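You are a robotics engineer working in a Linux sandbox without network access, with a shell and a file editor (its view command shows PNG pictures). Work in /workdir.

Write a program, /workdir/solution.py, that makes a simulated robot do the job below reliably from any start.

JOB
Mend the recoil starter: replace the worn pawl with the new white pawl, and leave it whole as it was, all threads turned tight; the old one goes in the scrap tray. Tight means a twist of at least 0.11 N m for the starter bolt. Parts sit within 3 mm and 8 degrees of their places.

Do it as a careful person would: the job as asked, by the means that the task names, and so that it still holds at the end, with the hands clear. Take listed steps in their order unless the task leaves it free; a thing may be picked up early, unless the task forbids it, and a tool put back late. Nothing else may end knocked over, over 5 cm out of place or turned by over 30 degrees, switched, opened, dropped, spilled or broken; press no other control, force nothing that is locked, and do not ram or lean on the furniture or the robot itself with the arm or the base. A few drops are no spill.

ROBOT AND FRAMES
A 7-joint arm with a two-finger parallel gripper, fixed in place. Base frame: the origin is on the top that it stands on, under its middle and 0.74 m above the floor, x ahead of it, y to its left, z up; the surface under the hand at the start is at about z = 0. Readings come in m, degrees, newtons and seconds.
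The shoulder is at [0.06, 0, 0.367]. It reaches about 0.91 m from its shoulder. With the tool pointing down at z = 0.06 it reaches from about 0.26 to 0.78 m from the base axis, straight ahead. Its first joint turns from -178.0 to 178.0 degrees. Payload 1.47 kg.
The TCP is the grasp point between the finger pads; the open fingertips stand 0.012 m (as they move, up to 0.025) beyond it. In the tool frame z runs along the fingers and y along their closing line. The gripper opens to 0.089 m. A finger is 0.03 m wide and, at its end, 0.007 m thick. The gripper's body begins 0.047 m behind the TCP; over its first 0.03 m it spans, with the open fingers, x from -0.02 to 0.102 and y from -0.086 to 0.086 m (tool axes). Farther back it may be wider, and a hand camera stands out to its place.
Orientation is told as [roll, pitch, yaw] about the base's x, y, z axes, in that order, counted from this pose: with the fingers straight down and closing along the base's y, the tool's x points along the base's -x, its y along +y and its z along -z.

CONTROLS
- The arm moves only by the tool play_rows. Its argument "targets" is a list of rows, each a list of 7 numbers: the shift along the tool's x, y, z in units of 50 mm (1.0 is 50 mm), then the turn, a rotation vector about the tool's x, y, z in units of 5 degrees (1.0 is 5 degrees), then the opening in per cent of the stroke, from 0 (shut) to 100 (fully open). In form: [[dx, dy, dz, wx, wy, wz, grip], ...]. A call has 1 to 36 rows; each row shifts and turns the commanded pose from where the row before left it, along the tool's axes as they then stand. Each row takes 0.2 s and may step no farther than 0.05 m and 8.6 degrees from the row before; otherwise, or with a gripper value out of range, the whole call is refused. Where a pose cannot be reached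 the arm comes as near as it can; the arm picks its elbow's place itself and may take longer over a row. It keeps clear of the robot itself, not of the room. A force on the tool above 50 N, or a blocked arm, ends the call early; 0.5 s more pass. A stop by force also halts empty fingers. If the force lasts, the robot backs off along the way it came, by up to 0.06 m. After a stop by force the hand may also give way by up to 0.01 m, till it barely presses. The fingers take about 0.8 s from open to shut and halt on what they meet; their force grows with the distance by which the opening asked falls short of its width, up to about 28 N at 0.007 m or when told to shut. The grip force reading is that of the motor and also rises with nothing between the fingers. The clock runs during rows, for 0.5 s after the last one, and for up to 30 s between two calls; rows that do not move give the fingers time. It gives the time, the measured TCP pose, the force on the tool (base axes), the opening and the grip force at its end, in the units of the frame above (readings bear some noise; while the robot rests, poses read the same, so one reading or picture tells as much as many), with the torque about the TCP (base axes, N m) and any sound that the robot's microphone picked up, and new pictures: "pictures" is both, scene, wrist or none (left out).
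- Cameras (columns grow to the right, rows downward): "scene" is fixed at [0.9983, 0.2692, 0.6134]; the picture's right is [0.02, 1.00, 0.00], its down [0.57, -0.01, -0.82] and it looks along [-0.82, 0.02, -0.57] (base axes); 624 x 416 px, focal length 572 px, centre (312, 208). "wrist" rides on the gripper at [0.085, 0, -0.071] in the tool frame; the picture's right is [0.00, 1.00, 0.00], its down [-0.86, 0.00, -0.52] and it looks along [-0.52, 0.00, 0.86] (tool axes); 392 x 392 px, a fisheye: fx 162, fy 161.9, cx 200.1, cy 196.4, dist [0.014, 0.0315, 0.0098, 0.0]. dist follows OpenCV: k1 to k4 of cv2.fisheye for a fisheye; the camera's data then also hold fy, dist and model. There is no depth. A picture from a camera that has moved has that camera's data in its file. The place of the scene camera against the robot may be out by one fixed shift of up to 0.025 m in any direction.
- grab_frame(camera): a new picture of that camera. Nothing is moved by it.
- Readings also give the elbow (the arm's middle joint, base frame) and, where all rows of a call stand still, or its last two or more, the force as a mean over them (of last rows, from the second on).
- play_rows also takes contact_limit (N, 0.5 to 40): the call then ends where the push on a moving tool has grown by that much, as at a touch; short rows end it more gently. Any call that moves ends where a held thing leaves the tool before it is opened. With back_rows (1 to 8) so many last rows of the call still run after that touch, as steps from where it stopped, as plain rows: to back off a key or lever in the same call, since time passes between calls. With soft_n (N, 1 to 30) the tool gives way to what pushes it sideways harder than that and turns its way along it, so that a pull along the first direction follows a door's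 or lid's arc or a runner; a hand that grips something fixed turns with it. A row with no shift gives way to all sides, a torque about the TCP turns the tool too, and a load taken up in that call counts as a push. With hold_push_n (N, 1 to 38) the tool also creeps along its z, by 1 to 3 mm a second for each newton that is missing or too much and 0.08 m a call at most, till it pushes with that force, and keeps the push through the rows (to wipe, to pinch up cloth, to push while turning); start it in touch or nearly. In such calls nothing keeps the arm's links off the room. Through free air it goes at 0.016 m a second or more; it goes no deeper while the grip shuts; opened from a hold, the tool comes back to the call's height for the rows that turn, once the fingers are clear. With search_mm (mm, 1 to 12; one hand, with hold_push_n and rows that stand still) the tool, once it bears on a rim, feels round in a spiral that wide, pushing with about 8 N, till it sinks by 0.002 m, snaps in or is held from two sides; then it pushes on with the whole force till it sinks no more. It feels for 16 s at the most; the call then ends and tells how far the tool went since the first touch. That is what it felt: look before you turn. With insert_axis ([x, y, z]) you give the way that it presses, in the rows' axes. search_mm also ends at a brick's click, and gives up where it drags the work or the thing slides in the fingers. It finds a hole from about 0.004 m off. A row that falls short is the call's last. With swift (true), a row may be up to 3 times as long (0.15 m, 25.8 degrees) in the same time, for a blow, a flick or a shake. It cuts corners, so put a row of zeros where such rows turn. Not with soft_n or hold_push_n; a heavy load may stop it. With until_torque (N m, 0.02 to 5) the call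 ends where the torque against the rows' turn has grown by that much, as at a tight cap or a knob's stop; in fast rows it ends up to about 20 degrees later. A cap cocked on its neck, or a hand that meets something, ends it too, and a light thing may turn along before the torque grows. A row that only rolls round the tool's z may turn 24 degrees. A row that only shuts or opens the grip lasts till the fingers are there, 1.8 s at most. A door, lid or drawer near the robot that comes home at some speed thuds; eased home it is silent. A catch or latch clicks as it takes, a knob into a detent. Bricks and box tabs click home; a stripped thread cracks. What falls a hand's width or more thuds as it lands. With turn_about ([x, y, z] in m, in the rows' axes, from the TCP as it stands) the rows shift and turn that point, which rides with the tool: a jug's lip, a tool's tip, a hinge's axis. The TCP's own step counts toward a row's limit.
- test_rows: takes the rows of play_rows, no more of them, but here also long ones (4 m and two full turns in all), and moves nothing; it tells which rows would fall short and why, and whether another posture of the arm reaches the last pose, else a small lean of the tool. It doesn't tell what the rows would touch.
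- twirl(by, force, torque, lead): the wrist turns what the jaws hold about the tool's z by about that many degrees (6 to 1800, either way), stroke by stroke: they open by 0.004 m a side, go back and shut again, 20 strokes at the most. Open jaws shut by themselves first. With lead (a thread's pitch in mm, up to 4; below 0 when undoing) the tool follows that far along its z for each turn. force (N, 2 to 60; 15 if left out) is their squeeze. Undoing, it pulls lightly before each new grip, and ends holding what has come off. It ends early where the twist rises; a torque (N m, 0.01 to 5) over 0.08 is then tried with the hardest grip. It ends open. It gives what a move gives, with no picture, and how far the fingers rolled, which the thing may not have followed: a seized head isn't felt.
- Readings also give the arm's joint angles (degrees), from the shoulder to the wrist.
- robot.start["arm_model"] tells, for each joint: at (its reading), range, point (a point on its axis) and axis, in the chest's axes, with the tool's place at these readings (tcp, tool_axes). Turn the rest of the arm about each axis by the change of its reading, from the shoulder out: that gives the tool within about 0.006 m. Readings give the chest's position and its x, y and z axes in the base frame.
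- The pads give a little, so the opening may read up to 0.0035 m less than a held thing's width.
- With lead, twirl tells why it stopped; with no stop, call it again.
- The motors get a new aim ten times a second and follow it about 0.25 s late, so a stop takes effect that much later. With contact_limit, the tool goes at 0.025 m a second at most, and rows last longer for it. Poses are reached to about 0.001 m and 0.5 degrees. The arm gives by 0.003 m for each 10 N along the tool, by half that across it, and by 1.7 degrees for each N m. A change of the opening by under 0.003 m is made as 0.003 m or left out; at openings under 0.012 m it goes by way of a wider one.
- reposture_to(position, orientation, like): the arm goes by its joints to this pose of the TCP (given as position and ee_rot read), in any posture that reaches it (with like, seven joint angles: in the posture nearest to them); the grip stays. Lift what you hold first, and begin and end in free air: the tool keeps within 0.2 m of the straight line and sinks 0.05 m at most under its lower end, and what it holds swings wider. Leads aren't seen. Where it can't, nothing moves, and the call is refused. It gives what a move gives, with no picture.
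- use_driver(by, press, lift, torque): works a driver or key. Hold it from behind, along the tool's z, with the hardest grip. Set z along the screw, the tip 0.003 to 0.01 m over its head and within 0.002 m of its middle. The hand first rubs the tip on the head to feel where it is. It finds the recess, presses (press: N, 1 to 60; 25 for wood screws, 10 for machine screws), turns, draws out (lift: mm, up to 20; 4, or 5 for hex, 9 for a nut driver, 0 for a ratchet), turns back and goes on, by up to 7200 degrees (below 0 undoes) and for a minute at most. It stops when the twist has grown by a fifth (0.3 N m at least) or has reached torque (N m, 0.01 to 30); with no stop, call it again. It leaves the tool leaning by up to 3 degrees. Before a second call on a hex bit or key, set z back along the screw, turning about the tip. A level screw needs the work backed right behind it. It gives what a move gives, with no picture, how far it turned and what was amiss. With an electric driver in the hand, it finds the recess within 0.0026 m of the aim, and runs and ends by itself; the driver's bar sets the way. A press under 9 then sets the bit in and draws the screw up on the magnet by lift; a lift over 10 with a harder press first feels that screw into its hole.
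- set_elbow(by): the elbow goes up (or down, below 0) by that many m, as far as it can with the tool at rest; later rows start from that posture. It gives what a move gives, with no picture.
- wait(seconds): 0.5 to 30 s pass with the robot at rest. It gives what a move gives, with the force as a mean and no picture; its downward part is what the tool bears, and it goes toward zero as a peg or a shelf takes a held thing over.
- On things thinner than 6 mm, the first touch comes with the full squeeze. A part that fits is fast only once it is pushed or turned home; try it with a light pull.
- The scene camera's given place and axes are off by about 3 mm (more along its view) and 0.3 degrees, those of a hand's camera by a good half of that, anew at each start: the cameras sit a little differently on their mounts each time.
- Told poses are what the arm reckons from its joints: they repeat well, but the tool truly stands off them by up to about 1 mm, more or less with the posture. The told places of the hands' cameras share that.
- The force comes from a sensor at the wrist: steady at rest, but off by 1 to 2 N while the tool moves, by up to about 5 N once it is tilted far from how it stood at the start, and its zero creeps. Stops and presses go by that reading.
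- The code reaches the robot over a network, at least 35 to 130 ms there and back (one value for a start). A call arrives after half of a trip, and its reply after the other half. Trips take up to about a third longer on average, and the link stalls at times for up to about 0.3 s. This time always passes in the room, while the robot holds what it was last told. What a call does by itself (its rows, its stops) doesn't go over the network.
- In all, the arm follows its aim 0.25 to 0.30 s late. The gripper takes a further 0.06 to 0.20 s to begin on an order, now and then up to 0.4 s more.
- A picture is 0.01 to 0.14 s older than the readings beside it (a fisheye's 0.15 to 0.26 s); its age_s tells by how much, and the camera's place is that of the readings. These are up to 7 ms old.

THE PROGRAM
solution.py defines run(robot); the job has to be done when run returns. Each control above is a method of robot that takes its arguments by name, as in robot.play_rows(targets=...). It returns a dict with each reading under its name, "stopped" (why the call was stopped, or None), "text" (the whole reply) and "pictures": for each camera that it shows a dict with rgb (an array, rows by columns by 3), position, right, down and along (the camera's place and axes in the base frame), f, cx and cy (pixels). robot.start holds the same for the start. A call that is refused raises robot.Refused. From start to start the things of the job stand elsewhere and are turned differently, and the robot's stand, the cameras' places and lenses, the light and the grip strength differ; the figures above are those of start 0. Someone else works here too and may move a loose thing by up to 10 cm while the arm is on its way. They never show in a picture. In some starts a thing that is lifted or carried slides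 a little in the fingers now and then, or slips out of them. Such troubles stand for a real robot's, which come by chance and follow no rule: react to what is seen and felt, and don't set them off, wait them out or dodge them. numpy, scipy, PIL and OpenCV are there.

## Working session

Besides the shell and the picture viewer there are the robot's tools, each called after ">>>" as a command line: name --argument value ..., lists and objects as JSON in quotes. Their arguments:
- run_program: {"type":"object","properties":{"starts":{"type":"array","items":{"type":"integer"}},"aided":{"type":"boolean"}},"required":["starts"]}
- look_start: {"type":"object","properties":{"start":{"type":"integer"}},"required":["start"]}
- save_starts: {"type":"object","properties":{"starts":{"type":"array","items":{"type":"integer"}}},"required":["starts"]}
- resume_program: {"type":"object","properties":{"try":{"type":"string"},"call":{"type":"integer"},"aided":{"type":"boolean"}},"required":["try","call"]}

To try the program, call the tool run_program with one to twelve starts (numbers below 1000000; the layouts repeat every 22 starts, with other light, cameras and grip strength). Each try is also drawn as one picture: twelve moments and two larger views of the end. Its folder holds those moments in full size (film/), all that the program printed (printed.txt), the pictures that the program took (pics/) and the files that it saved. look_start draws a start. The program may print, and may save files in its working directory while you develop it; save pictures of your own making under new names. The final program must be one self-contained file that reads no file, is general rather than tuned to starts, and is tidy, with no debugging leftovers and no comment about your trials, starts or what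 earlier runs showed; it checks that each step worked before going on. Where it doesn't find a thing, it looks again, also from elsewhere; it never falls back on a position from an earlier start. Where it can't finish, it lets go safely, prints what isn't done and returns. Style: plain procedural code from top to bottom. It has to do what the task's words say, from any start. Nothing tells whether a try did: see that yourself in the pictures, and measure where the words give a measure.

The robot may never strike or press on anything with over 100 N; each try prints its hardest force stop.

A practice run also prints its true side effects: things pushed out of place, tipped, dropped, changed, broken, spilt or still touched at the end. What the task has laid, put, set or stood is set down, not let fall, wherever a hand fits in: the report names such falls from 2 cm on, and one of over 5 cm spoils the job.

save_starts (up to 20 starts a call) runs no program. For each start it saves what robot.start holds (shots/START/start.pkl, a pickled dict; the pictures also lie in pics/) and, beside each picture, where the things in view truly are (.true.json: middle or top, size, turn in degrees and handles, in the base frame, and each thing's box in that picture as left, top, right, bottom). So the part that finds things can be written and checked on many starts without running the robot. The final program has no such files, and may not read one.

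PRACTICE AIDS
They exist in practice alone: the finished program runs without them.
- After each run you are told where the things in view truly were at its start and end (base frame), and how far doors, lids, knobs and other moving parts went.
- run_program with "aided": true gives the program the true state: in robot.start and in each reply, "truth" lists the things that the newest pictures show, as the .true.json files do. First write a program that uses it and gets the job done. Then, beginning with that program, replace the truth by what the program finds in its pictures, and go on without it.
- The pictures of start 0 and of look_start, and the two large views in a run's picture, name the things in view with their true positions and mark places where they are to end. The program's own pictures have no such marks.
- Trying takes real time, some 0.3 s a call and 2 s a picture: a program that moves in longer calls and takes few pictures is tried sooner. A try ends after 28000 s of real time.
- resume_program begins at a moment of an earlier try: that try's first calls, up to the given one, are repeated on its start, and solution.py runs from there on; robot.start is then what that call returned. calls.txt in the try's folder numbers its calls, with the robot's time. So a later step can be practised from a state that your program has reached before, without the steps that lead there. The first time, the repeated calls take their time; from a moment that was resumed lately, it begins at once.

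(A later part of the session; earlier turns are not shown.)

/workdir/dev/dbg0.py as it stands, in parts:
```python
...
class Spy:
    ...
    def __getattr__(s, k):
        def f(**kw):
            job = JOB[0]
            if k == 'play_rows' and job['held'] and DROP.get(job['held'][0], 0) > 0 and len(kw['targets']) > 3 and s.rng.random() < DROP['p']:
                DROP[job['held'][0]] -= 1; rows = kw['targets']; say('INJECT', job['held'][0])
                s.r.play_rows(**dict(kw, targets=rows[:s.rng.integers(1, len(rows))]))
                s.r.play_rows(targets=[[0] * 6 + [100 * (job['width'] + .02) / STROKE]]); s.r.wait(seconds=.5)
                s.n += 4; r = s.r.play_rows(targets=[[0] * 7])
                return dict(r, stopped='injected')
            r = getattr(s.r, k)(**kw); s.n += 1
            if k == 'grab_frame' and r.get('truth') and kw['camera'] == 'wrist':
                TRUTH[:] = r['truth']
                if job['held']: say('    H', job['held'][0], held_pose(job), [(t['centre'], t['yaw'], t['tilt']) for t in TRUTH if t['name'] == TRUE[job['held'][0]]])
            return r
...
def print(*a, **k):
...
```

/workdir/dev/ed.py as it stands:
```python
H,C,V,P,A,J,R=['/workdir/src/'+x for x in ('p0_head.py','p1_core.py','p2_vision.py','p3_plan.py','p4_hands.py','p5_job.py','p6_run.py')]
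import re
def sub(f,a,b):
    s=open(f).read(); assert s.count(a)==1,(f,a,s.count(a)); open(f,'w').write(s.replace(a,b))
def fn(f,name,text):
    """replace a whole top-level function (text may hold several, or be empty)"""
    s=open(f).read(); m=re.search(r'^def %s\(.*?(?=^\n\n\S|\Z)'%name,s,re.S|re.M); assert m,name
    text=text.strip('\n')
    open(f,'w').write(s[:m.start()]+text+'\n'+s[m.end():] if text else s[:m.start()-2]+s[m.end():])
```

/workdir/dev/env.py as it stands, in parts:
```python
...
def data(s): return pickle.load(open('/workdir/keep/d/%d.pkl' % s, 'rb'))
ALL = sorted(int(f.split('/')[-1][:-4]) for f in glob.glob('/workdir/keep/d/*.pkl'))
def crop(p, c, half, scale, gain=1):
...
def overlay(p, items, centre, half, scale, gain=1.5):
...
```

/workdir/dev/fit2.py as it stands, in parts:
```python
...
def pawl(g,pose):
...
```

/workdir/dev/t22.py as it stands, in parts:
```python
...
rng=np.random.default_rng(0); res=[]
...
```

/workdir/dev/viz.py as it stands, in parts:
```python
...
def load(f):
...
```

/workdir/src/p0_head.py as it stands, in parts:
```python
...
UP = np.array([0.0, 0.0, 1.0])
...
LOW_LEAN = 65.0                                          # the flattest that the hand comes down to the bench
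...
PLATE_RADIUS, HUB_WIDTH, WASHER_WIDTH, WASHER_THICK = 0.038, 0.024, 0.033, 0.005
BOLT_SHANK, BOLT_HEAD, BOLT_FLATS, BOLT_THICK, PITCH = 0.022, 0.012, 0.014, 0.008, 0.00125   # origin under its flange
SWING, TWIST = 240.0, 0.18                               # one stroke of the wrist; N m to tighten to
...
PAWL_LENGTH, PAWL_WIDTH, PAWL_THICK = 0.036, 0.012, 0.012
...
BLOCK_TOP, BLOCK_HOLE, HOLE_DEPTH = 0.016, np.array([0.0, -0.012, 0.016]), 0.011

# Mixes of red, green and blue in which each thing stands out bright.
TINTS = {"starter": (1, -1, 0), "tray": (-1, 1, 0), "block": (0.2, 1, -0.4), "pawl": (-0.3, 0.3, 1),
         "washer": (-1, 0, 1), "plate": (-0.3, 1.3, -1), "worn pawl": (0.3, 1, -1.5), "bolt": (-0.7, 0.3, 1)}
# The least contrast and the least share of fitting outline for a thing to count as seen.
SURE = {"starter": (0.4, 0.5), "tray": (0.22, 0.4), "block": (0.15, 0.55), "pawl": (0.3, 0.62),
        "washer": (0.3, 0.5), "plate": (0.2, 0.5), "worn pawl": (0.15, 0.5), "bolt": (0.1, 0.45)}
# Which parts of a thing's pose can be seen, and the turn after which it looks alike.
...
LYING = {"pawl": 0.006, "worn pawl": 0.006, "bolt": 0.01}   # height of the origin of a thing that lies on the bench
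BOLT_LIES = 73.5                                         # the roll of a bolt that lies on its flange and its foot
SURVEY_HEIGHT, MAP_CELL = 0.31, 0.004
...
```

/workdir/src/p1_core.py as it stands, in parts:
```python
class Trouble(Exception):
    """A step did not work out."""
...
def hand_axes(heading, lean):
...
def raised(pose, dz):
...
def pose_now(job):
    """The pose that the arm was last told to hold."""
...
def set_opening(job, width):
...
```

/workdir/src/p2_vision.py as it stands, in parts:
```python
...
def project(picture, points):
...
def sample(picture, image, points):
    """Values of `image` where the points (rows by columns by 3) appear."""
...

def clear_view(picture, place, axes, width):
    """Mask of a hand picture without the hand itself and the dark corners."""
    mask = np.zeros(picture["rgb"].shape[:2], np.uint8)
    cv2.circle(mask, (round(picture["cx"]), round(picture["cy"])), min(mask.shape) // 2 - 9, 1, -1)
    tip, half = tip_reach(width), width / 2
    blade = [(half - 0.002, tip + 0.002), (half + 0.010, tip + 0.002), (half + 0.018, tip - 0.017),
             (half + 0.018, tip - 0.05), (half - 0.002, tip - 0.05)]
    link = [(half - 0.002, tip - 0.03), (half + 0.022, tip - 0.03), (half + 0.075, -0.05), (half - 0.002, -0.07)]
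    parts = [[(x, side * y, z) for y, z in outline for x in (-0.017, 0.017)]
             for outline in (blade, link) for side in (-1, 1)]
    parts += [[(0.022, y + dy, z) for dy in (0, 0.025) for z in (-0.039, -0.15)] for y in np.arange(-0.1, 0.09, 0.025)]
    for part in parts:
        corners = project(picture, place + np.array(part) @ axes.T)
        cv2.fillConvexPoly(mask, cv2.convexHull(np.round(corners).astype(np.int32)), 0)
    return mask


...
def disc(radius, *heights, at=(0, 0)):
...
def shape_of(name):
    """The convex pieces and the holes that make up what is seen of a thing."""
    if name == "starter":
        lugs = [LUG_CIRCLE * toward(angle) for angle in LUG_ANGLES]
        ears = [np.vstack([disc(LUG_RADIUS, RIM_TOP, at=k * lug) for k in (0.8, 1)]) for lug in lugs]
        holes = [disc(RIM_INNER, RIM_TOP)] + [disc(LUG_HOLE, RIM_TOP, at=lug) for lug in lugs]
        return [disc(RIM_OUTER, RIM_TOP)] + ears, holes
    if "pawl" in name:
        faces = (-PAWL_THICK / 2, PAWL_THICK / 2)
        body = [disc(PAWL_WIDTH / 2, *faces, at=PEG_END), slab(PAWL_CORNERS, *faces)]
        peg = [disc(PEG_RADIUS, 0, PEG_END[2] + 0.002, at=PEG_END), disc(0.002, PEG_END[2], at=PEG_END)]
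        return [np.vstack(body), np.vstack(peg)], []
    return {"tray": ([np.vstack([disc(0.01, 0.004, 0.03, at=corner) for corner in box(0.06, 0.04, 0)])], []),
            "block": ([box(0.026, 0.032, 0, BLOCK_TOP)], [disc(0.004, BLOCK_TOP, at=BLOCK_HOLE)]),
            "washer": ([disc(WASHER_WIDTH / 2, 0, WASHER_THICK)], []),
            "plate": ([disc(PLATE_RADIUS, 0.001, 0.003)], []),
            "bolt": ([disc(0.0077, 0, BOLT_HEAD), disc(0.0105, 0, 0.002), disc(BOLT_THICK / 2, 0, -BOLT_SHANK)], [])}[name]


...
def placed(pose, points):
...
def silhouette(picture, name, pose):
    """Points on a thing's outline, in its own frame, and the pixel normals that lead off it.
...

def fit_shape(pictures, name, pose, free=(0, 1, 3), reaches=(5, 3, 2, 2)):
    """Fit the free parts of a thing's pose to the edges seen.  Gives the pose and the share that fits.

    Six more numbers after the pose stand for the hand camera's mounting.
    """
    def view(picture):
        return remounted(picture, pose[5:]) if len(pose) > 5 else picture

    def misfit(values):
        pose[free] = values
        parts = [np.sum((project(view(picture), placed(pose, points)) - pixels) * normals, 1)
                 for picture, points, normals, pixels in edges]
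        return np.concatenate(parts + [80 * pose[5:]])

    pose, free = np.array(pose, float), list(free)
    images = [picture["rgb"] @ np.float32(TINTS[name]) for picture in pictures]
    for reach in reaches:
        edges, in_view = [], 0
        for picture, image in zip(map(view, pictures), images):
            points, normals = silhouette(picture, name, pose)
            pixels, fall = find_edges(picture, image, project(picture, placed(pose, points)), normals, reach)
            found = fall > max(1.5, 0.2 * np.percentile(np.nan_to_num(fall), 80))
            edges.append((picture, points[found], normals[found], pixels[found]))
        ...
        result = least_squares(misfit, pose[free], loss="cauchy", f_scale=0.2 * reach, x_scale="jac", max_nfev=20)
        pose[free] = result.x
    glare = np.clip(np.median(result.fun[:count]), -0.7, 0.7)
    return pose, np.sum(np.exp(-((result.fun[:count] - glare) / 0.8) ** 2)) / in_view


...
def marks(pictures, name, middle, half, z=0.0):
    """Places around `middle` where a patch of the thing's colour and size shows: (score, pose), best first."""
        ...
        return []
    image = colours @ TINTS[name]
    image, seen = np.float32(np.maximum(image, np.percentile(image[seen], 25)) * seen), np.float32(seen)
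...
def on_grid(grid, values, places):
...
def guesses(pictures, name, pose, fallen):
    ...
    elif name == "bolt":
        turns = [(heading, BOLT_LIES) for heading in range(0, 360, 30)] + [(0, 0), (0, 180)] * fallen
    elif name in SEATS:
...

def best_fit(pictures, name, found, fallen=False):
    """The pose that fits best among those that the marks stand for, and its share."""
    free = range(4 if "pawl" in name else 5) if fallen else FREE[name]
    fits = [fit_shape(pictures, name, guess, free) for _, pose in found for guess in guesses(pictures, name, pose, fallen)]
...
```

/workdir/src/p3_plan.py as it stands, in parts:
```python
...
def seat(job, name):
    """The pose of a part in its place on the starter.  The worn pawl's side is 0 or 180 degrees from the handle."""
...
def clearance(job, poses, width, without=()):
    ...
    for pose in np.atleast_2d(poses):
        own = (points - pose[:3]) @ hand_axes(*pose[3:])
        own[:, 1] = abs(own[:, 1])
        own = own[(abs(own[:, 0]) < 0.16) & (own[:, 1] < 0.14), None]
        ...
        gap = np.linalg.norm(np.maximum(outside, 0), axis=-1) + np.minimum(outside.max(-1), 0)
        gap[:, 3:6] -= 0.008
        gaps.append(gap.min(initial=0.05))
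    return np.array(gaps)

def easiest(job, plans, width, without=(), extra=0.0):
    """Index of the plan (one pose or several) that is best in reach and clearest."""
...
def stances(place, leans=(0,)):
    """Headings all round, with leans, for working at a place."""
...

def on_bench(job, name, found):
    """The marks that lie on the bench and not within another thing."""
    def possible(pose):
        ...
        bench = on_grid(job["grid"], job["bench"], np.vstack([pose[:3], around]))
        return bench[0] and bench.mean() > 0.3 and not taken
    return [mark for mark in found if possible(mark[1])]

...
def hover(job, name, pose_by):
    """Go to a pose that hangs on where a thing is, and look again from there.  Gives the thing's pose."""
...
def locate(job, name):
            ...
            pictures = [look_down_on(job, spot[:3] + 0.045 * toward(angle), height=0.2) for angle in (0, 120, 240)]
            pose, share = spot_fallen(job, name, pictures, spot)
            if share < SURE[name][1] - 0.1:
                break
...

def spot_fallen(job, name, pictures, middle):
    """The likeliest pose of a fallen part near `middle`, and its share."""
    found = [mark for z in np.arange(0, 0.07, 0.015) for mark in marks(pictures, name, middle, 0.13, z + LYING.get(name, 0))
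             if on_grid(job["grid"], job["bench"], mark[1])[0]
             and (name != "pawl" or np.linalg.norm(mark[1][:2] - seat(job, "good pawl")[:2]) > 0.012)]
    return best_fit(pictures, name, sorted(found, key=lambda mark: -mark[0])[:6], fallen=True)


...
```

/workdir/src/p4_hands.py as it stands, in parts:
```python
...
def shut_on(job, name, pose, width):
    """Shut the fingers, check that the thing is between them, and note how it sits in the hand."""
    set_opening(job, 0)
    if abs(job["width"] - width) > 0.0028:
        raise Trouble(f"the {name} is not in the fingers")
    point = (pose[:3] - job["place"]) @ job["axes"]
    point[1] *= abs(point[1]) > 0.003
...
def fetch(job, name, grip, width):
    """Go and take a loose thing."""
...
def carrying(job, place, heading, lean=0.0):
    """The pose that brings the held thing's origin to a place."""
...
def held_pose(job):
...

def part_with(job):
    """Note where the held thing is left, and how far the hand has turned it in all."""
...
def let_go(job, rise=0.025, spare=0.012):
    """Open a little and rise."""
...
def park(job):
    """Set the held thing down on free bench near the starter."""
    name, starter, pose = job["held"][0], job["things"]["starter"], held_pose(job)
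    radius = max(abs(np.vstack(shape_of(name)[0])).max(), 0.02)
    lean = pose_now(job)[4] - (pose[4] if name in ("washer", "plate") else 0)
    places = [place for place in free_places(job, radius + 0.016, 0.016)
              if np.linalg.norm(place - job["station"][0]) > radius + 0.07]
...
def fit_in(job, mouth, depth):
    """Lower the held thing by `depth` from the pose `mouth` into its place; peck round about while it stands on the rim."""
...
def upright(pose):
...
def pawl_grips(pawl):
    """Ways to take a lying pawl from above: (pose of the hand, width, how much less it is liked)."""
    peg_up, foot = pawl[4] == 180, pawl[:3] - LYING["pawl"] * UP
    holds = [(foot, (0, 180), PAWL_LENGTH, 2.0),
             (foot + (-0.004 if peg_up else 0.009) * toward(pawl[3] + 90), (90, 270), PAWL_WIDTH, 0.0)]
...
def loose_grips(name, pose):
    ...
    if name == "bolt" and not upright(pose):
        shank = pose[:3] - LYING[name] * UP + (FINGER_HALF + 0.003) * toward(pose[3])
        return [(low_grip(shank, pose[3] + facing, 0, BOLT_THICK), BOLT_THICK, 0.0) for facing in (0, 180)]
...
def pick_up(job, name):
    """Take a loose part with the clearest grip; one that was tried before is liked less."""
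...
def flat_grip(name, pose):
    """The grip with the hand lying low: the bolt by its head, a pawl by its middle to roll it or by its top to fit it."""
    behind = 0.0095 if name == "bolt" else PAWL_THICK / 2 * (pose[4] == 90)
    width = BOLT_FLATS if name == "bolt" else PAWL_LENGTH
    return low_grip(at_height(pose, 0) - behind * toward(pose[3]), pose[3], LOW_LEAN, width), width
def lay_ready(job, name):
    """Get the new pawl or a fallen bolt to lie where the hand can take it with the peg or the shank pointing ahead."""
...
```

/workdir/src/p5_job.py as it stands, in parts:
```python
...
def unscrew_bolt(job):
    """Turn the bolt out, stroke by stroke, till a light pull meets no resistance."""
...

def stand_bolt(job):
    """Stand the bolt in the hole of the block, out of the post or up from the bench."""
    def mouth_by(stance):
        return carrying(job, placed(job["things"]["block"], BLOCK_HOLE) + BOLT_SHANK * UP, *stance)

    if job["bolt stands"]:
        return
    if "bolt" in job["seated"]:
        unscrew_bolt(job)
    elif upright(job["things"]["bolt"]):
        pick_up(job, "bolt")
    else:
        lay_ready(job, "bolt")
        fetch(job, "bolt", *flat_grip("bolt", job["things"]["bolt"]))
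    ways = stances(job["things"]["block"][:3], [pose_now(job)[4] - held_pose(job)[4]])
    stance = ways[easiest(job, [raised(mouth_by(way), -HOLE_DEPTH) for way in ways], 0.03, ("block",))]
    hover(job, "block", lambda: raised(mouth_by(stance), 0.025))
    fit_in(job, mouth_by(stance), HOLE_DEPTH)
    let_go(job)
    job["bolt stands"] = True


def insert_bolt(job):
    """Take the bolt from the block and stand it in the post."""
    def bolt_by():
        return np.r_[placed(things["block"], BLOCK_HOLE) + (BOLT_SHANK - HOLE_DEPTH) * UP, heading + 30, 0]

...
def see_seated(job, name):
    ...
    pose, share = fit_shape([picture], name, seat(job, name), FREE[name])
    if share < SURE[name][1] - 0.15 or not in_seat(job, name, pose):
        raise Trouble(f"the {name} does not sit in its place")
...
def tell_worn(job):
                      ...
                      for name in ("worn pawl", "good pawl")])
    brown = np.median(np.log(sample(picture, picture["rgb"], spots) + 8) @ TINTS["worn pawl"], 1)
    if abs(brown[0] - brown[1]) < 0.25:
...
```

View /tmp/a.png

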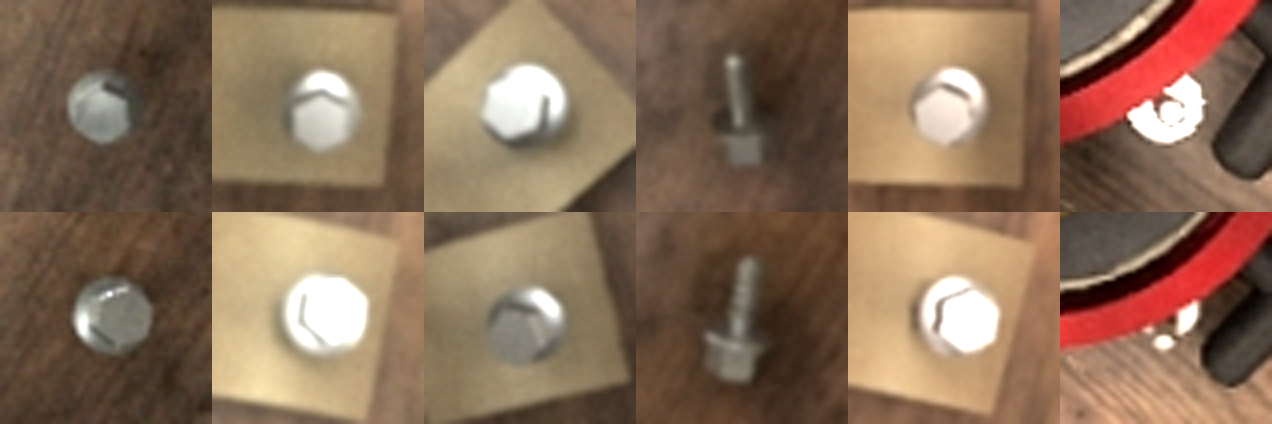

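```bash
cd /workdir && cat > /tmp/x.py <<'E'
exec(open('/workdir/dev/ed.py').read())
sub(H,"# Mixes of red, green and blue in which each thing stands out bright.","# Mixes of red, green and blue in which each thing stands out bright; of several, the darkest counts.")
sub(H,'''"worn pawl": (0.3, 1, -1.5), "bolt": (-0.7, 0.3, 1)}''','''"worn pawl": (0.3, 1, -1.5),
         "bolt": ((-0.7, 0.3, 1), (1.3, 0, -0.7))}''')
sub(H,"BOLT_LIES = 73.5                                         # the roll of a bolt that lies on its flange and its foot","BOLT_LIES = 108.0                                        # the roll of a bolt that lies on its flange and its head")
sub(V,'''def clear_view(''','''def tinted(colours, name):
    return np.min(colours @ np.float32(np.atleast_2d(TINTS[name]).T), -1)


def clear_view(''')
sub(V,'picture["rgb"] @ np.float32(TINTS[name])','tinted(picture["rgb"], name)')
sub(V,'colours @ TINTS[name]','tinted(colours, name)')
sub(J,'np.log(sample(picture, picture["rgb"], spots) + 8) @ TINTS["worn pawl"]','tinted(np.log(sample(picture, picture["rgb"], spots) + 8), "worn pawl")')
sub(V,'range(4 if "pawl" in name else 5)','range(4 if name in LYING else 5)')
sub(P,'''        gap[:, 3:6] -= 0.008
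        gaps.append(gap.min(initial=0.05))''','''        gap[:, 3:6] -= 0.008
        bench = pose[2] + np.minimum(low[3:6] * axes[2], high[3:6] * axes[2]).sum(1).min()
        gaps.append(min(gap.min(initial=0.05), bench - 0.006))''')
sub(P,'''        own = (points - pose[:3]) @ hand_axes(*pose[3:])
''','''        axes = hand_axes(*pose[3:])
        own = (points - pose[:3]) @ axes
''')
sub(A,'''def part_with(job):''','''def upright_lean(job):
    """The lean of the hand at which the held thing stands upright."""
    axis = job["held"][2][:, 2]
    return np.degrees(np.arctan2(axis[0], -axis[2]))


def part_with(job):''')
sub(A,'''    name, starter, pose = job["held"][0], job["things"]["starter"], held_pose(job)
    radius = max(abs(np.vstack(shape_of(name)[0])).max(), 0.02)
    lean = pose_now(job)[4] - (pose[4] if name in ("washer", "plate") else 0)
''','''    name, starter, lean = job["held"][0], job["things"]["starter"], upright_lean(job)
    if name in LYING:
        lean = LOW_LEAN if name == "bolt" and abs(lean) > 150 else 0
    radius = max(abs(np.vstack(shape_of(name)[0])).max(), 0.02)
''')
sub(J,'[pose_now(job)[4] - held_pose(job)[4]]','[upright_lean(job)]')
fn(P,'spot_fallen','''
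def spot_fallen(job, name, pictures, middle):
    """The likeliest pose of a fallen part near `middle`, and its share."""
    found = [mark for z in np.arange(0, 0.07, 0.015) for mark in marks(pictures, name, middle, 0.13, z + LYING.get(name, 0))
             if on_grid(job["grid"], job["bench"], mark[1])[0] and not other_part(job, name, mark[1])]
    return best_fit(pictures, name, sorted(found, key=lambda mark: -mark[0])[:6], fallen=True)
''')
sub(P,'''def on_bench(job, name, found):''','''def other_part(job, name, pose):
    """Whether a small part that might be taken for this one is known to be there."""
    others = [seat(job, other) for other in job["seated"] if "pawl" in other and other != name]
    others += [place for other, place in job["things"].items() if other in LYING and other != name]
    return name in LYING and any(np.linalg.norm(pose[:2] - other[:2]) < 0.014 for other in others)


def on_bench(job, name, found):''')
sub(P,'and not taken\n','and not taken and not other_part(job, name, pose)\n')
E
python3 /tmp/x.py; cat > dev/t24.py <<'E'
from env import *
TRUE = {'pawl': 'white pawl', 'worn pawl': 'worn pawl', 'bolt': 'starter bolt', 'washer': 'brake washer', 'plate': 'guide plate'}
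seen=set()
for f in sorted(glob.glob('keep/fall/%s*.pkl'%(sys.argv[1] if len(sys.argv)>1 else ''))):
    name,mid,pics,T,job=pickle.load(open(f,'rb'))
    t=sorted([t for t in T if t['name']==TRUE[name]],key=lambda t:np.linalg.norm(np.array(t['centre'][:2])-seat(job,'good pawl')[:2])<.005)
    c=np.array(t[0]['centre']) if t else np.zeros(3); key=(f[10:15],name,tuple(np.round(c*100)),tuple(np.round(mid[:2]*15)))
    if key in seen: continue
    seen.add(key); t0=time.time()
    pose,sh=spot_fallen(job,name,pics,mid)
    print(f[10:-4],name,'dist %.0f'%(1000*np.linalg.norm(c[:2]-mid[:2])),'true z',c[2],t and (t[0]['yaw'],t[0]['tilt']),'| share %.2f'%sh, pose is not None and ('err',np.round(1000*(pose[:2]-c[:2])).tolist(),np.round(pose[2:],3).tolist()),'%.1fs'%(time.time()-t0))
E
python3 dev/t24.py
```

```text
026_0_240 washer dist 93 true z 0.003 (56.0, 0) | share 0.89 ('err', [-0.0, -1.0], [0.001, 117.719, -2.343]) 2.8s
026_0_246 washer dist 1 true z 0.003 (56.0, 0) | share 0.97 ('err', [-1.0, -0.0], [0.001, -1.241, -1.378]) 2.9s
026_0_48 pawl dist 7 true z 0.006 (-105.0, 90) | share 0.78 ('err', [5.0, -1.0], [0.007, 165.13, 90.0]) 3.4s
026_15_187 plate dist 2 true z 0.007 (15.0, 0) | share 0.93 ('err', [1.0, -0.0], [-0.001, 114.475, 0.099]) 2.1s
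026_3_145 bolt dist 2 true z 0.017 (173.0, 0) | share 0.78 ('err', [0.0, -0.0], [0.023, -39.735, 180.0]) 6.1s
026_3_265 bolt dist 12 true z 0.017 (-125.0, 0) | share 0.79 ('err', [-0.0, -0.0], [0.022, 75.434, 0.0]) 6.0s
026_3_365 bolt dist 101 true z 0.017 (-84.0, 0) | share 0.55 ('err', [0.0, -0.0], [0.022, -4.885, 0.0]) 6.0s
026_3_371 bolt dist 163 true z 0.017 (-84.0, 0) | share 0.60 ('err', [-1.0, -0.0], [0.023, 49.274, 0.0]) 6.1s
026_3_383 bolt dist 390 true z 0.017 (-84.0, 0) | share 0.25 ('err', [-359.0, -180.0], [0.046, 281.094, 108.0]) 6.2s
027_11_178 washer dist 3 true z 0.049 (-12.0, 0) | share 0.87 ('err', [1.0, -0.0], [0.047, 277.005, 1.975]) 2.9s
027_11_210 plate dist 1 true z 0.051 (-25.0, 0) | share 0.92 ('err', [1.0, -0.0], [0.043, 131.793, 0.439]) 2.2s
027_11_249 worn pawl dist 62 true z 0.006 (31.0, 90) | share 0.52 ('err', [-1.0, 4.0], [0.005, 295.928, 0.0]) 3.1s
027_11_255 worn pawl dist 4 true z 0.006 (31.0, 90) | share 0.63 ('err', [-1.0, 5.0], [0.005, 301.565, 180.0]) 2.6s
027_11_355 bolt dist 2 true z 0.022 (-30.0, 0) | share 0.68 ('err', [0.0, -1.0], [0.028, -73.534, 180.0]) 6.2s
027_11_66 pawl dist 12 true z 0.011 (9.0, 180) | share 0.73 ('err', [0.0, -0.0], [0.008, 190.471, 180.0]) 3.3s
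027_1_152 bolt dist 2 true z 0.022 (-147.0, 8) | share 0.60 ('err', [-0.0, -0.0], [0.029, -52.657, 180.0]) 6.2s
027_1_263 bolt dist 7 true z 0.012 (24.0, 108) | share 0.40 ('err', [-4.0, -2.0], [0.004, 27.874, 108.0]) 6.0s
027_1_269 bolt dist 525 true z 0.0 [] | share 0.49 ('err', [369.0, 336.0], [0.006, 212.305, 108.0]) 5.6s
027_1_281 bolt dist 356 true z 0.0 [] | share 0.21 ('err', [355.0, 325.0], [0.019, 172.055, 108.0]) 5.7s
027_1_324 bolt dist 274 true z 0.012 (24.0, 108) | share 0.38 ('err', [-388.0, -42.0], [0.004, 139.559, 108.0]) 6.2sTraceback (most recent call last):
  File "/workdir/dev/t24.py", line 10, in <module>
    pose,sh=spot_fallen(job,name,pics,mid)
            ~~~~~~~~~~~^^^^^^^^^^^^^^^^^^^
  File "<string>", line 914, in spot_fallen
  File "<string>", line 677, in best_fit
  File "<string>", line 497, in fit_shape
    return _quantile_unchecked(
        a, q, axis, out, overwrite_input, method, keepdims, weights)
    return _ureduce(a,
                    func=_quantile_ureduce_func,
    ...<5 lines>...
                    overwrite_input=overwrite_input,
                    method=method)
    r = func(a, **kwargs)
    result = _quantile(arr,
                       quantiles=q,
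    ...<2 lines>...
                       out=out,
                       weights=wgt)
    slices_having_nans = np.isnan(arr[-1, ...])
                                  ~~~^^^^^^^^^
IndexError: index -1 is out of bounds for axis 0 with size 0
```

```bash
cd /workdir && cat > /tmp/x.py <<'E'
exec(open('/workdir/dev/ed.py').read())
sub(V,'''        pose[free] = result.x
''','''        pose[free] = result.x
        if np.linalg.norm(pose[:3] - first[:3]) > 0.04:
            return pose, 0.0
''')
sub(V,'pose, free = np.array(pose, float), list(free)','first, pose, free = pose, np.array(pose, float), list(free)')
E
python3 /tmp/x.py; cat > dev/t25.py <<'E'
from env import *
name,mid,pics,T,job=pickle.load(open('keep/fall/027_1_263.pkl','rb'))
print([t for t in T if 'bolt' in t['name']])
rows=[]
pose,sh=fit_shape(pics,'bolt',[.625,.263,.010,27,108],(0,1,3)); print(pose,sh)
print(fit_shape(pics,'bolt',pose,range(5)))
rows.append(np.hstack([overlay(p,[('bolt',pose,(0,255,0))],pose[:3],24,8,2) for p in pics]))
r=[]
for p in pics:
    q=dict(p,rgb=np.repeat(np.clip(tinted(p['rgb'],'bolt')*3+30,0,255).astype(np.uint8)[...,None],3,-1)); r.append(crop(q,pose[:3],24,8)[0])
rows.append(np.hstack(r))
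cv2.imwrite('/tmp/a.png',np.vstack(rows))
E
python3 dev/t25.py
```

```text
[{'name': 'starter bolt', 'centre': [0.629, 0.265, 0.012], 'size': [0.021, 0.021, 0.034], 'yaw': 24.0, 'tilt': 108, 'foot_top_z': [-0.003, 0.027]}]
[  0.6253   0.2626   0.01    25.8584 108.    ] 0.39460554924980257
(array([  0.6251,   0.2628,   0.0084,  24.3014, 120.1442]), np.float64(0.4004823160268914))
```

View /tmp/a.png

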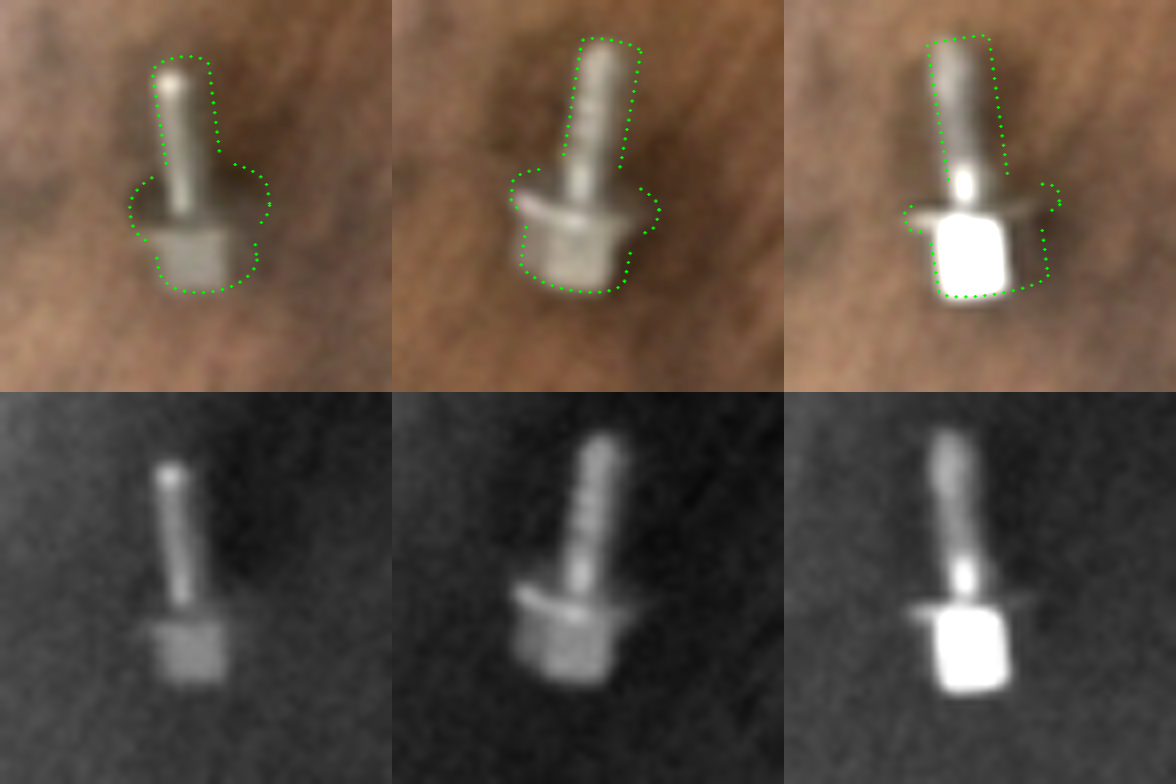

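```bash
cd /workdir && cat > dev/t24.py <<'E'
from env import *
TRUE = {'pawl': 'white pawl', 'worn pawl': 'worn pawl', 'bolt': 'starter bolt', 'washer': 'brake washer', 'plate': 'guide plate'}
def contrast(pictures,name,pose):
    out=[]
    for p in pictures:
        pts,n=silhouette(p,name,pose); uv=project(p,placed(pose,pts)); im=tinted(np.log(p['rgb']+8.),name)
        a,b=(ndimage.map_coordinates(im,(uv+k*n).T[::-1],order=1) for k in (-2.5,2.5)); out+=list(a-b)
    return np.round(np.percentile(out or [0],[25,50]),2).tolist()
def work(f):
    name,mid,pics,T,job=pickle.load(open(f,'rb'))
    t=sorted([t for t in T if t['name']==TRUE[name]],key=lambda t:np.linalg.norm(np.array(t['centre'][:2])-seat(job,'good pawl')[:2])<.005)
    c=np.array(t[0]['centre']) if t else np.zeros(3)
    pose,sh=spot_fallen(job,name,pics,mid)
    if pose is None: return f[10:-4],name,'none'
    return f[10:-4],name,'d %.0f'%(1000*np.linalg.norm(c[:2]-mid[:2])),'z',c[2],*(t and (t[0]['yaw'],t[0]['tilt'])),'| %.2f'%sh,contrast(pics,name,pose),'err %.0f'%(1000*np.linalg.norm(pose[:2]-c[:2])),'%.4f %.0f %.0f'%tuple(pose[2:])
if __name__=='__main__':
    seen=set(); fs=[]
    for f in sorted(glob.glob('keep/fall/%s*.pkl'%(sys.argv[1] if len(sys.argv)>1 else ''))):
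        name,mid,pics,T,job=pickle.load(open(f,'rb'))
        key=(f[10:15],name,str([np.round(t['centre'],2) for t in T if t['name']==TRUE[name]]),tuple(np.round(mid[:2]*12)))
        if key not in seen and (len(sys.argv)<3 or name in sys.argv[2:]): fs.append(f)
        seen.add(key)
    import multiprocessing
    for r in multiprocessing.Pool(2).imap(work,fs): print(*r)
E
python3 dev/t24.py
```

```text
026_0_240 washer d 93 z 0.003 56.0 0 | 0.89 [1.38, 1.45] err 1 0.0013 118 -2
026_0_246 washer d 1 z 0.003 56.0 0 | 0.97 [1.32, 1.37] err 1 0.0009 -1 -1
026_0_48 pawl d 7 z 0.006 -105.0 90 | 0.78 [0.78, 0.9] err 5 0.0065 165 90
026_15_187 plate d 2 z 0.007 15.0 0 | 0.93 [0.46, 0.48] err 1 -0.0006 119 0
026_3_145 bolt d 2 z 0.017 173.0 0 | 0.78 [0.6, 0.69] err 1 0.0232 -40 180
026_3_365 bolt d 101 z 0.017 -84.0 0 | 0.55 [0.0, 0.46] err 0 0.0219 -5 0
026_3_371 bolt d 163 z 0.017 -84.0 0 | 0.60 [0.05, 0.59] err 1 0.0234 49 0
026_3_383 bolt d 390 z 0.017 -84.0 0 | 0.25 [-0.06, 0.01] err 401 0.0458 281 108
027_11_178 washer d 3 z 0.049 -12.0 0 | 0.86 [0.99, 1.32] err 1 0.0468 303 1
027_11_210 plate d 1 z 0.051 -25.0 0 | 0.92 [0.54, 0.57] err 1 0.0429 117 0
027_11_249 worn pawl d 62 z 0.006 31.0 90 | 0.52 [0.44, 0.62] err 4 0.0048 296 0
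027_11_255 worn pawl d 4 z 0.006 31.0 90 | 0.63 [0.42, 0.62] err 5 0.0054 302 180
027_11_355 bolt d 2 z 0.022 -30.0 0 | 0.68 [0.46, 0.53] err 1 0.0277 -74 180
027_11_66 pawl d 12 z 0.011 9.0 180 | 0.73 [0.9, 1.02] err 1 0.0081 190 180
027_1_152 bolt d 2 z 0.022 -147.0 8 | 0.60 [0.22, 0.49] err 0 0.0286 -53 180
027_1_263 bolt d 7 z 0.012 24.0 108 | 0.40 [0.35, 0.51] err 5 0.0041 28 108
027_1_269 bolt d 525 z 0.0 | 0.31 [-0.01, 0.06] err 382 -0.0010 28 108
027_1_281 bolt d 356 z 0.0 | 0.21 [-0.01, 0.0] err 481 0.0188 172 108
027_1_324 bolt d 274 z 0.012 24.0 108 | 0.38 [-0.01, 0.13] err 390 0.0042 140 108
027_1_330 bolt d 156 z 0.012 24.0 108 | 0.52 [0.29, 0.52] err 270 0.0067 223 108
027_1_336 bolt d 418 z 0.012 24.0 108 | 0.23 [0.0, 0.03] err 539 0.0123 307 108
027_1_465 bolt d 266 z 0.012 24.0 108 | 0.43 [0.02, 0.47] err 268 0.0049 27 108
027_1_48 pawl d 5 z 0.011 88.0 180 | 0.74 [0.79, 0.92] err 0 0.0077 269 180
027_3_143 washer d 0 z 0.003 148.0 0 | 0.94 [1.38, 1.44] err 1 0.0013 3 -1
027_3_164 plate d 1 z 0.051 165.0 0 | 0.91 [0.57, 0.6] err 1 0.0422 -1 -0
027_4_131 bolt d 1 z 0.022 11.0 0 | 0.65 [0.47, 0.64] err 1 0.0248 -36 0
027_4_183 washer d 2 z 0.003 52.0 0 | 0.94 [1.33, 1.37] err 1 0.0015 124 5
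027_4_223 worn pawl d 13 z 0.032 140.0 90 | 0.64 [0.27, 0.63] err 5 0.0339 49 90
027_7_100 pawl d 1 z 0.011 56.0 180 | 0.68 [0.77, 0.88] err 0 0.0074 237 180
027_7_224 bolt d 69 z 0.017 -72.0 180 | 0.46 [0.14, 0.67] err 1 0.0089 18 180
027_7_230 bolt d 89 z 0.017 -72.0 180 | 0.35 [0.0, 0.44] err 2 0.0078 31 180
027_7_236 bolt d 244 z 0.017 -72.0 180 | 0.45 [0.01, 0.05] err 213 -0.0128 63 108
027_7_242 bolt d 209 z 0.017 -72.0 180 | 0.29 [-0.01, 0.04] err 120 0.0267 215 108
027_7_279 bolt d 282 z 0.017 -72.0 180 | 0.31 [-0.04, 0.1] err 347 0.0115 212 108
027_7_94 pawl d 53 z 0.011 56.0 180 | 0.63 [0.67, 0.8] err 1 0.0062 236 180
027_8_145 washer d 0 z 0.003 35.0 0 | 0.95 [1.31, 1.39] err 0 0.0012 240 3
027_8_186 worn pawl d 16 z 0.015 125.0 180 | 0.85 [0.64, 0.77] err 1 0.0106 305 180
027_8_230 plate d 3 z 0.064 28.0 24 | 0.86 [0.57, 0.6] err 3 0.0572 51 25
```

```bash
cd /workdir && cat > /tmp/x.py <<'E'
exec(open('/workdir/dev/ed.py').read())
sub(H,'"bolt": (0.1, 0.45)','"bolt": (0.2, 0.3)')
sub(H,"BOLT_SHANK, BOLT_HEAD, BOLT_FLATS, BOLT_THICK, PITCH = 0.022, 0.012, 0.014, 0.008, 0.00125   # origin under its flange",
"BOLT_SHANK, BOLT_HEAD, PITCH = 0.022, 0.012, 0.00125     # the bolt's origin is under its flange\nBOLT_THICK, BOLT_FLATS, BOLT_FLANGE = 0.008, 0.014, 0.021")
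sub(V,'disc(0.0105, 0, 0.002), disc(BOLT','disc(BOLT_FLANGE / 2, 0, 0.002),\n                      disc(BOLT')
sub(V,'''def fit_shape(''','''def contrast(pictures, name, pose):
    """How much brighter it is just inside a thing's outline than just outside."""
    steps = [0.0]
    for picture in pictures:
        points, normals = silhouette(picture, name, pose)
        sides = (project(picture, placed(pose, points)) + np.multiply.outer([-2.5, 2.5], normals)).T[::-1]
        values = ndimage.map_coordinates(tinted(np.log(picture["rgb"] + 8.0), name), sides, order=1)
        steps += list(values[ndimage.map_coordinates(picture["clear"], sides, order=0).all(1)] @ [1, -1])
    return np.median(steps)


def fit_shape(''')
sub(V,'''    return pose, np.sum(np.exp(-((result.fun[:count] - glare) / 0.8) ** 2)) / in_view''','''    share = np.sum(np.exp(-((result.fun[:count] - glare) / 0.8) ** 2)) / in_view
    return pose, share * np.clip(contrast(map(view, pictures), name, pose) / (1.5 * SURE[name][0]), 0, 1)''')
sub(V,'[(0, 0), (0, 180)] * fallen','[(0, 0)] * fallen')
sub(P,'share < SURE[name][1] - 0.1','share < 0.8 * SURE[name][1]')
sub(J,'share < SURE[name][1] - 0.15','share < 0.75 * SURE[name][1]')
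sub(A,'''    set_opening(job, 0)
    if abs(job["width"] - width) > 0.0028:''','''    set_opening(job, 0)
    if width == BOLT_FLATS and abs(job["width"] - BOLT_THICK) < 0.002:
        pose = pose + [0, 0, 0, 0, 180]
    elif abs(job["width"] - width) > 0.0028:''')
sub(A,'''and note how it sits in the hand."""''','''and note how it sits in the hand.

    A standing bolt that feels as thin as its shank stands on its head.
    """''')
sub(A,'shank = pose[:3] - LYING[name] * UP +','shank = pose[:3] - 0.003 * UP +')
sub(A,'pawl[:3] - LYING["pawl"] * UP\n','pawl[:3] - (LYING["pawl"] - 0.002 * (pawl[2] > 0.009)) * UP\n')
sub(A,'''the bolt by its head, a pawl by its middle to roll it or by its top to fit it."""
    behind = 0.0095 if name == "bolt" else PAWL_THICK / 2 * (pose[4] == 90)
    width = BOLT_FLATS if''','''the bolt by its flange, a pawl by its middle to roll it or by its top to fit it."""
    behind = 0.0035 if name == "bolt" else PAWL_THICK / 2 * (pose[4] == 90)
    width = BOLT_FLANGE if''')
fn(J,'stand_bolt','''
def stand_bolt(job):
    """Stand the bolt in the hole of the block, out of the post or from wherever it fell."""
    def mouth_by(stance):
        return carrying(job, placed(things["block"], BLOCK_HOLE) + BOLT_SHANK * UP, *stance)

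    things, depth = job["things"], HOLE_DEPTH
    if job["bolt stands"]:
        return
    if "bolt" in job["seated"]:
        unscrew_bolt(job)
    elif upright(things["bolt"]):
        pick_up(job, "bolt")
    else:
        lay_ready(job, "bolt")
        fetch(job, "bolt", *flat_grip("bolt", things["bolt"]))
        depth = 0.004
    if abs(upright_lean(job)) > 90:
        raise Trouble("the bolt is upside down")
    ways = stances(things["block"][:3], [upright_lean(job)])
    stance = ways[easiest(job, [raised(mouth_by(way), -depth) for way in ways], 0.03, ("block",))]
    hover(job, "block", lambda: raised(mouth_by(stance), 0.025))
    fit_in(job, mouth_by(stance), depth)
    let_go(job)
    job["bolt stands"] = True
''')
D='/workdir/dev/dbg0.py'
sub(D,"s.r.play_rows(**dict(kw, targets=rows[:s.rng.integers(1, len(rows))]))","s.r.play_rows(**dict(kw, targets=rows[:s.rng.integers(1, len(rows))])); s.r.play_rows(targets=[[0, 0, -.08, 0, 0, 0, 0]])")
E
python3 /tmp/x.py; python3 dev/t22.py | tail -8; python3 dev/t21.py; cat > dev/t26.py <<'E'
from env import *
for f in ('027_1_263','026_3_145'):
    name,mid,pics,T,job=pickle.load(open('keep/fall/%s.pkl'%f,'rb'))
    for p in pics:
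        m=marks([p],'bolt',mid,.14,.01); print([round(x[0],2) for x in m[:3]], best_fit([p],'bolt',m[:1]))
for s in ALL:
    d=data(s); out=[]
    st=d['starter']; out.append(contrast(d['survey'][-1:],'starter',np.r_[st[:4],0]) if len(st)>3 else st)
    print(s,np.round(out,2),end=' ')
E
python3 dev/t26.py
```

```text
 [0.1334 0.0527 0.0041]
 [0.1307 0.0711 0.0023]
 [0.1254 0.0663 0.0064]
 [0.117  0.0747 0.0057]
 [0.1136 0.0787 0.0046]
 [0.1135 0.0496 0.0073]
 [0.1065 0.0379 0.0023]
 [0.1041 0.0313 0.0059]] [0.0109 0.0772]
025_start10 | 0.093 [-0.3 -0.4 -0. ] 0.77 | 0.097 [-0.3 -0.6  0.1] 0.64
025_start9 | 0.093 [-1.7 -0.2  0.1] 0.77 | 0.097 [-1.7 -0.3  0.3] 0.62
026_start0 | 0.093 [0.  0.4 0.5] 0.77 | 0.097 [0.5 0.2 0.3] 0.59
026_start12 | 0.093 [-0.2 -0.2  0.3] 0.70 | 0.096 [-0.2 -0.3  0.3] 0.59
026_start13 | 0.092 [1.  1.  0.2] 0.70 | 0.096 [ 2.   1.5 -0.1] 0.63
026_start15 | 0.092 [-0.7  0.3  0.4] 0.70 | 0.097 [-1.4  0.2  0.1] 0.63
026_start18 | 0.093 [-0.5 -0.7  0. ] 0.74 | 0.097 [-0.2 -0.6  0.4] 0.59
026_start19 | 0.092 [ 0.  -0.2  0.3] 0.75 | 0.097 [0.8 0.3 0. ] 0.54
026_start3 | 0.093 [-1.3 -1.  -0. ] 0.64 | 0.093 [-1.4 -0.6  0.1] 0.59 | 0.093 [-1.5 -0.5  0.2] 0.64
026_start5 | 0.092 [-0.1 -0.2  0.2] 0.72 | 0.096 [1.  0.7 1. ] 0.64
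[np.float64(0.39), np.float64(0.34), np.float64(0.32)] (array([  0.6002,   0.4171,   0.01  , -39.8424, 108.    ]), np.float64(0.028375025731191345))
[np.float64(0.52), np.float64(0.26), np.float64(0.25)] (array([  0.6252,   0.2632,   0.01  ,  21.6243, 108.    ]), np.float64(0.5242108107102117))
[np.float64(0.78), np.float64(0.36), np.float64(0.34)] (array([  0.6255,   0.2623,   0.01  ,  28.2103, 108.    ]), np.float64(0.44515230620855073))
[np.float64(0.62), np.float64(0.52), np.float64(0.46)] (array([  0.5708,   0.2251,   0.01  ,  22.9446, 108.    ]), np.float64(0.4192111601513906))
[np.float64(0.54), np.float64(0.49), np.float64(0.42)] (array([  0.5693,   0.2223,   0.01  , 137.4124, 108.    ]), np.float64(0.45727431648575806))
[np.float64(0.66), np.float64(0.45), np.float64(0.42)] (array([  0.5704,   0.2222,   0.01  , 243.8099, 108.    ]), np.float64(0.40883637088606434))
0 [[  0.24   0.23 405.47]] 1 [[  0.49   0.2  111.99]] 2 [[  0.3    0.16 352.79]] 3 [[  0.42   0.25 163.66]] 6 [[  0.29   0.36 351.99]] 9 [[  0.03  -0.23 263.61]] 10 [[  0.12  -0.22 311.96]] 15 [[  0.33   0.09 362.9 ]] 17 [[  0.3    0.12 407.68]] 18 [[ 0.37  0.16 79.81]] 19 [[  0.25  -0.11 309.06]] 
```

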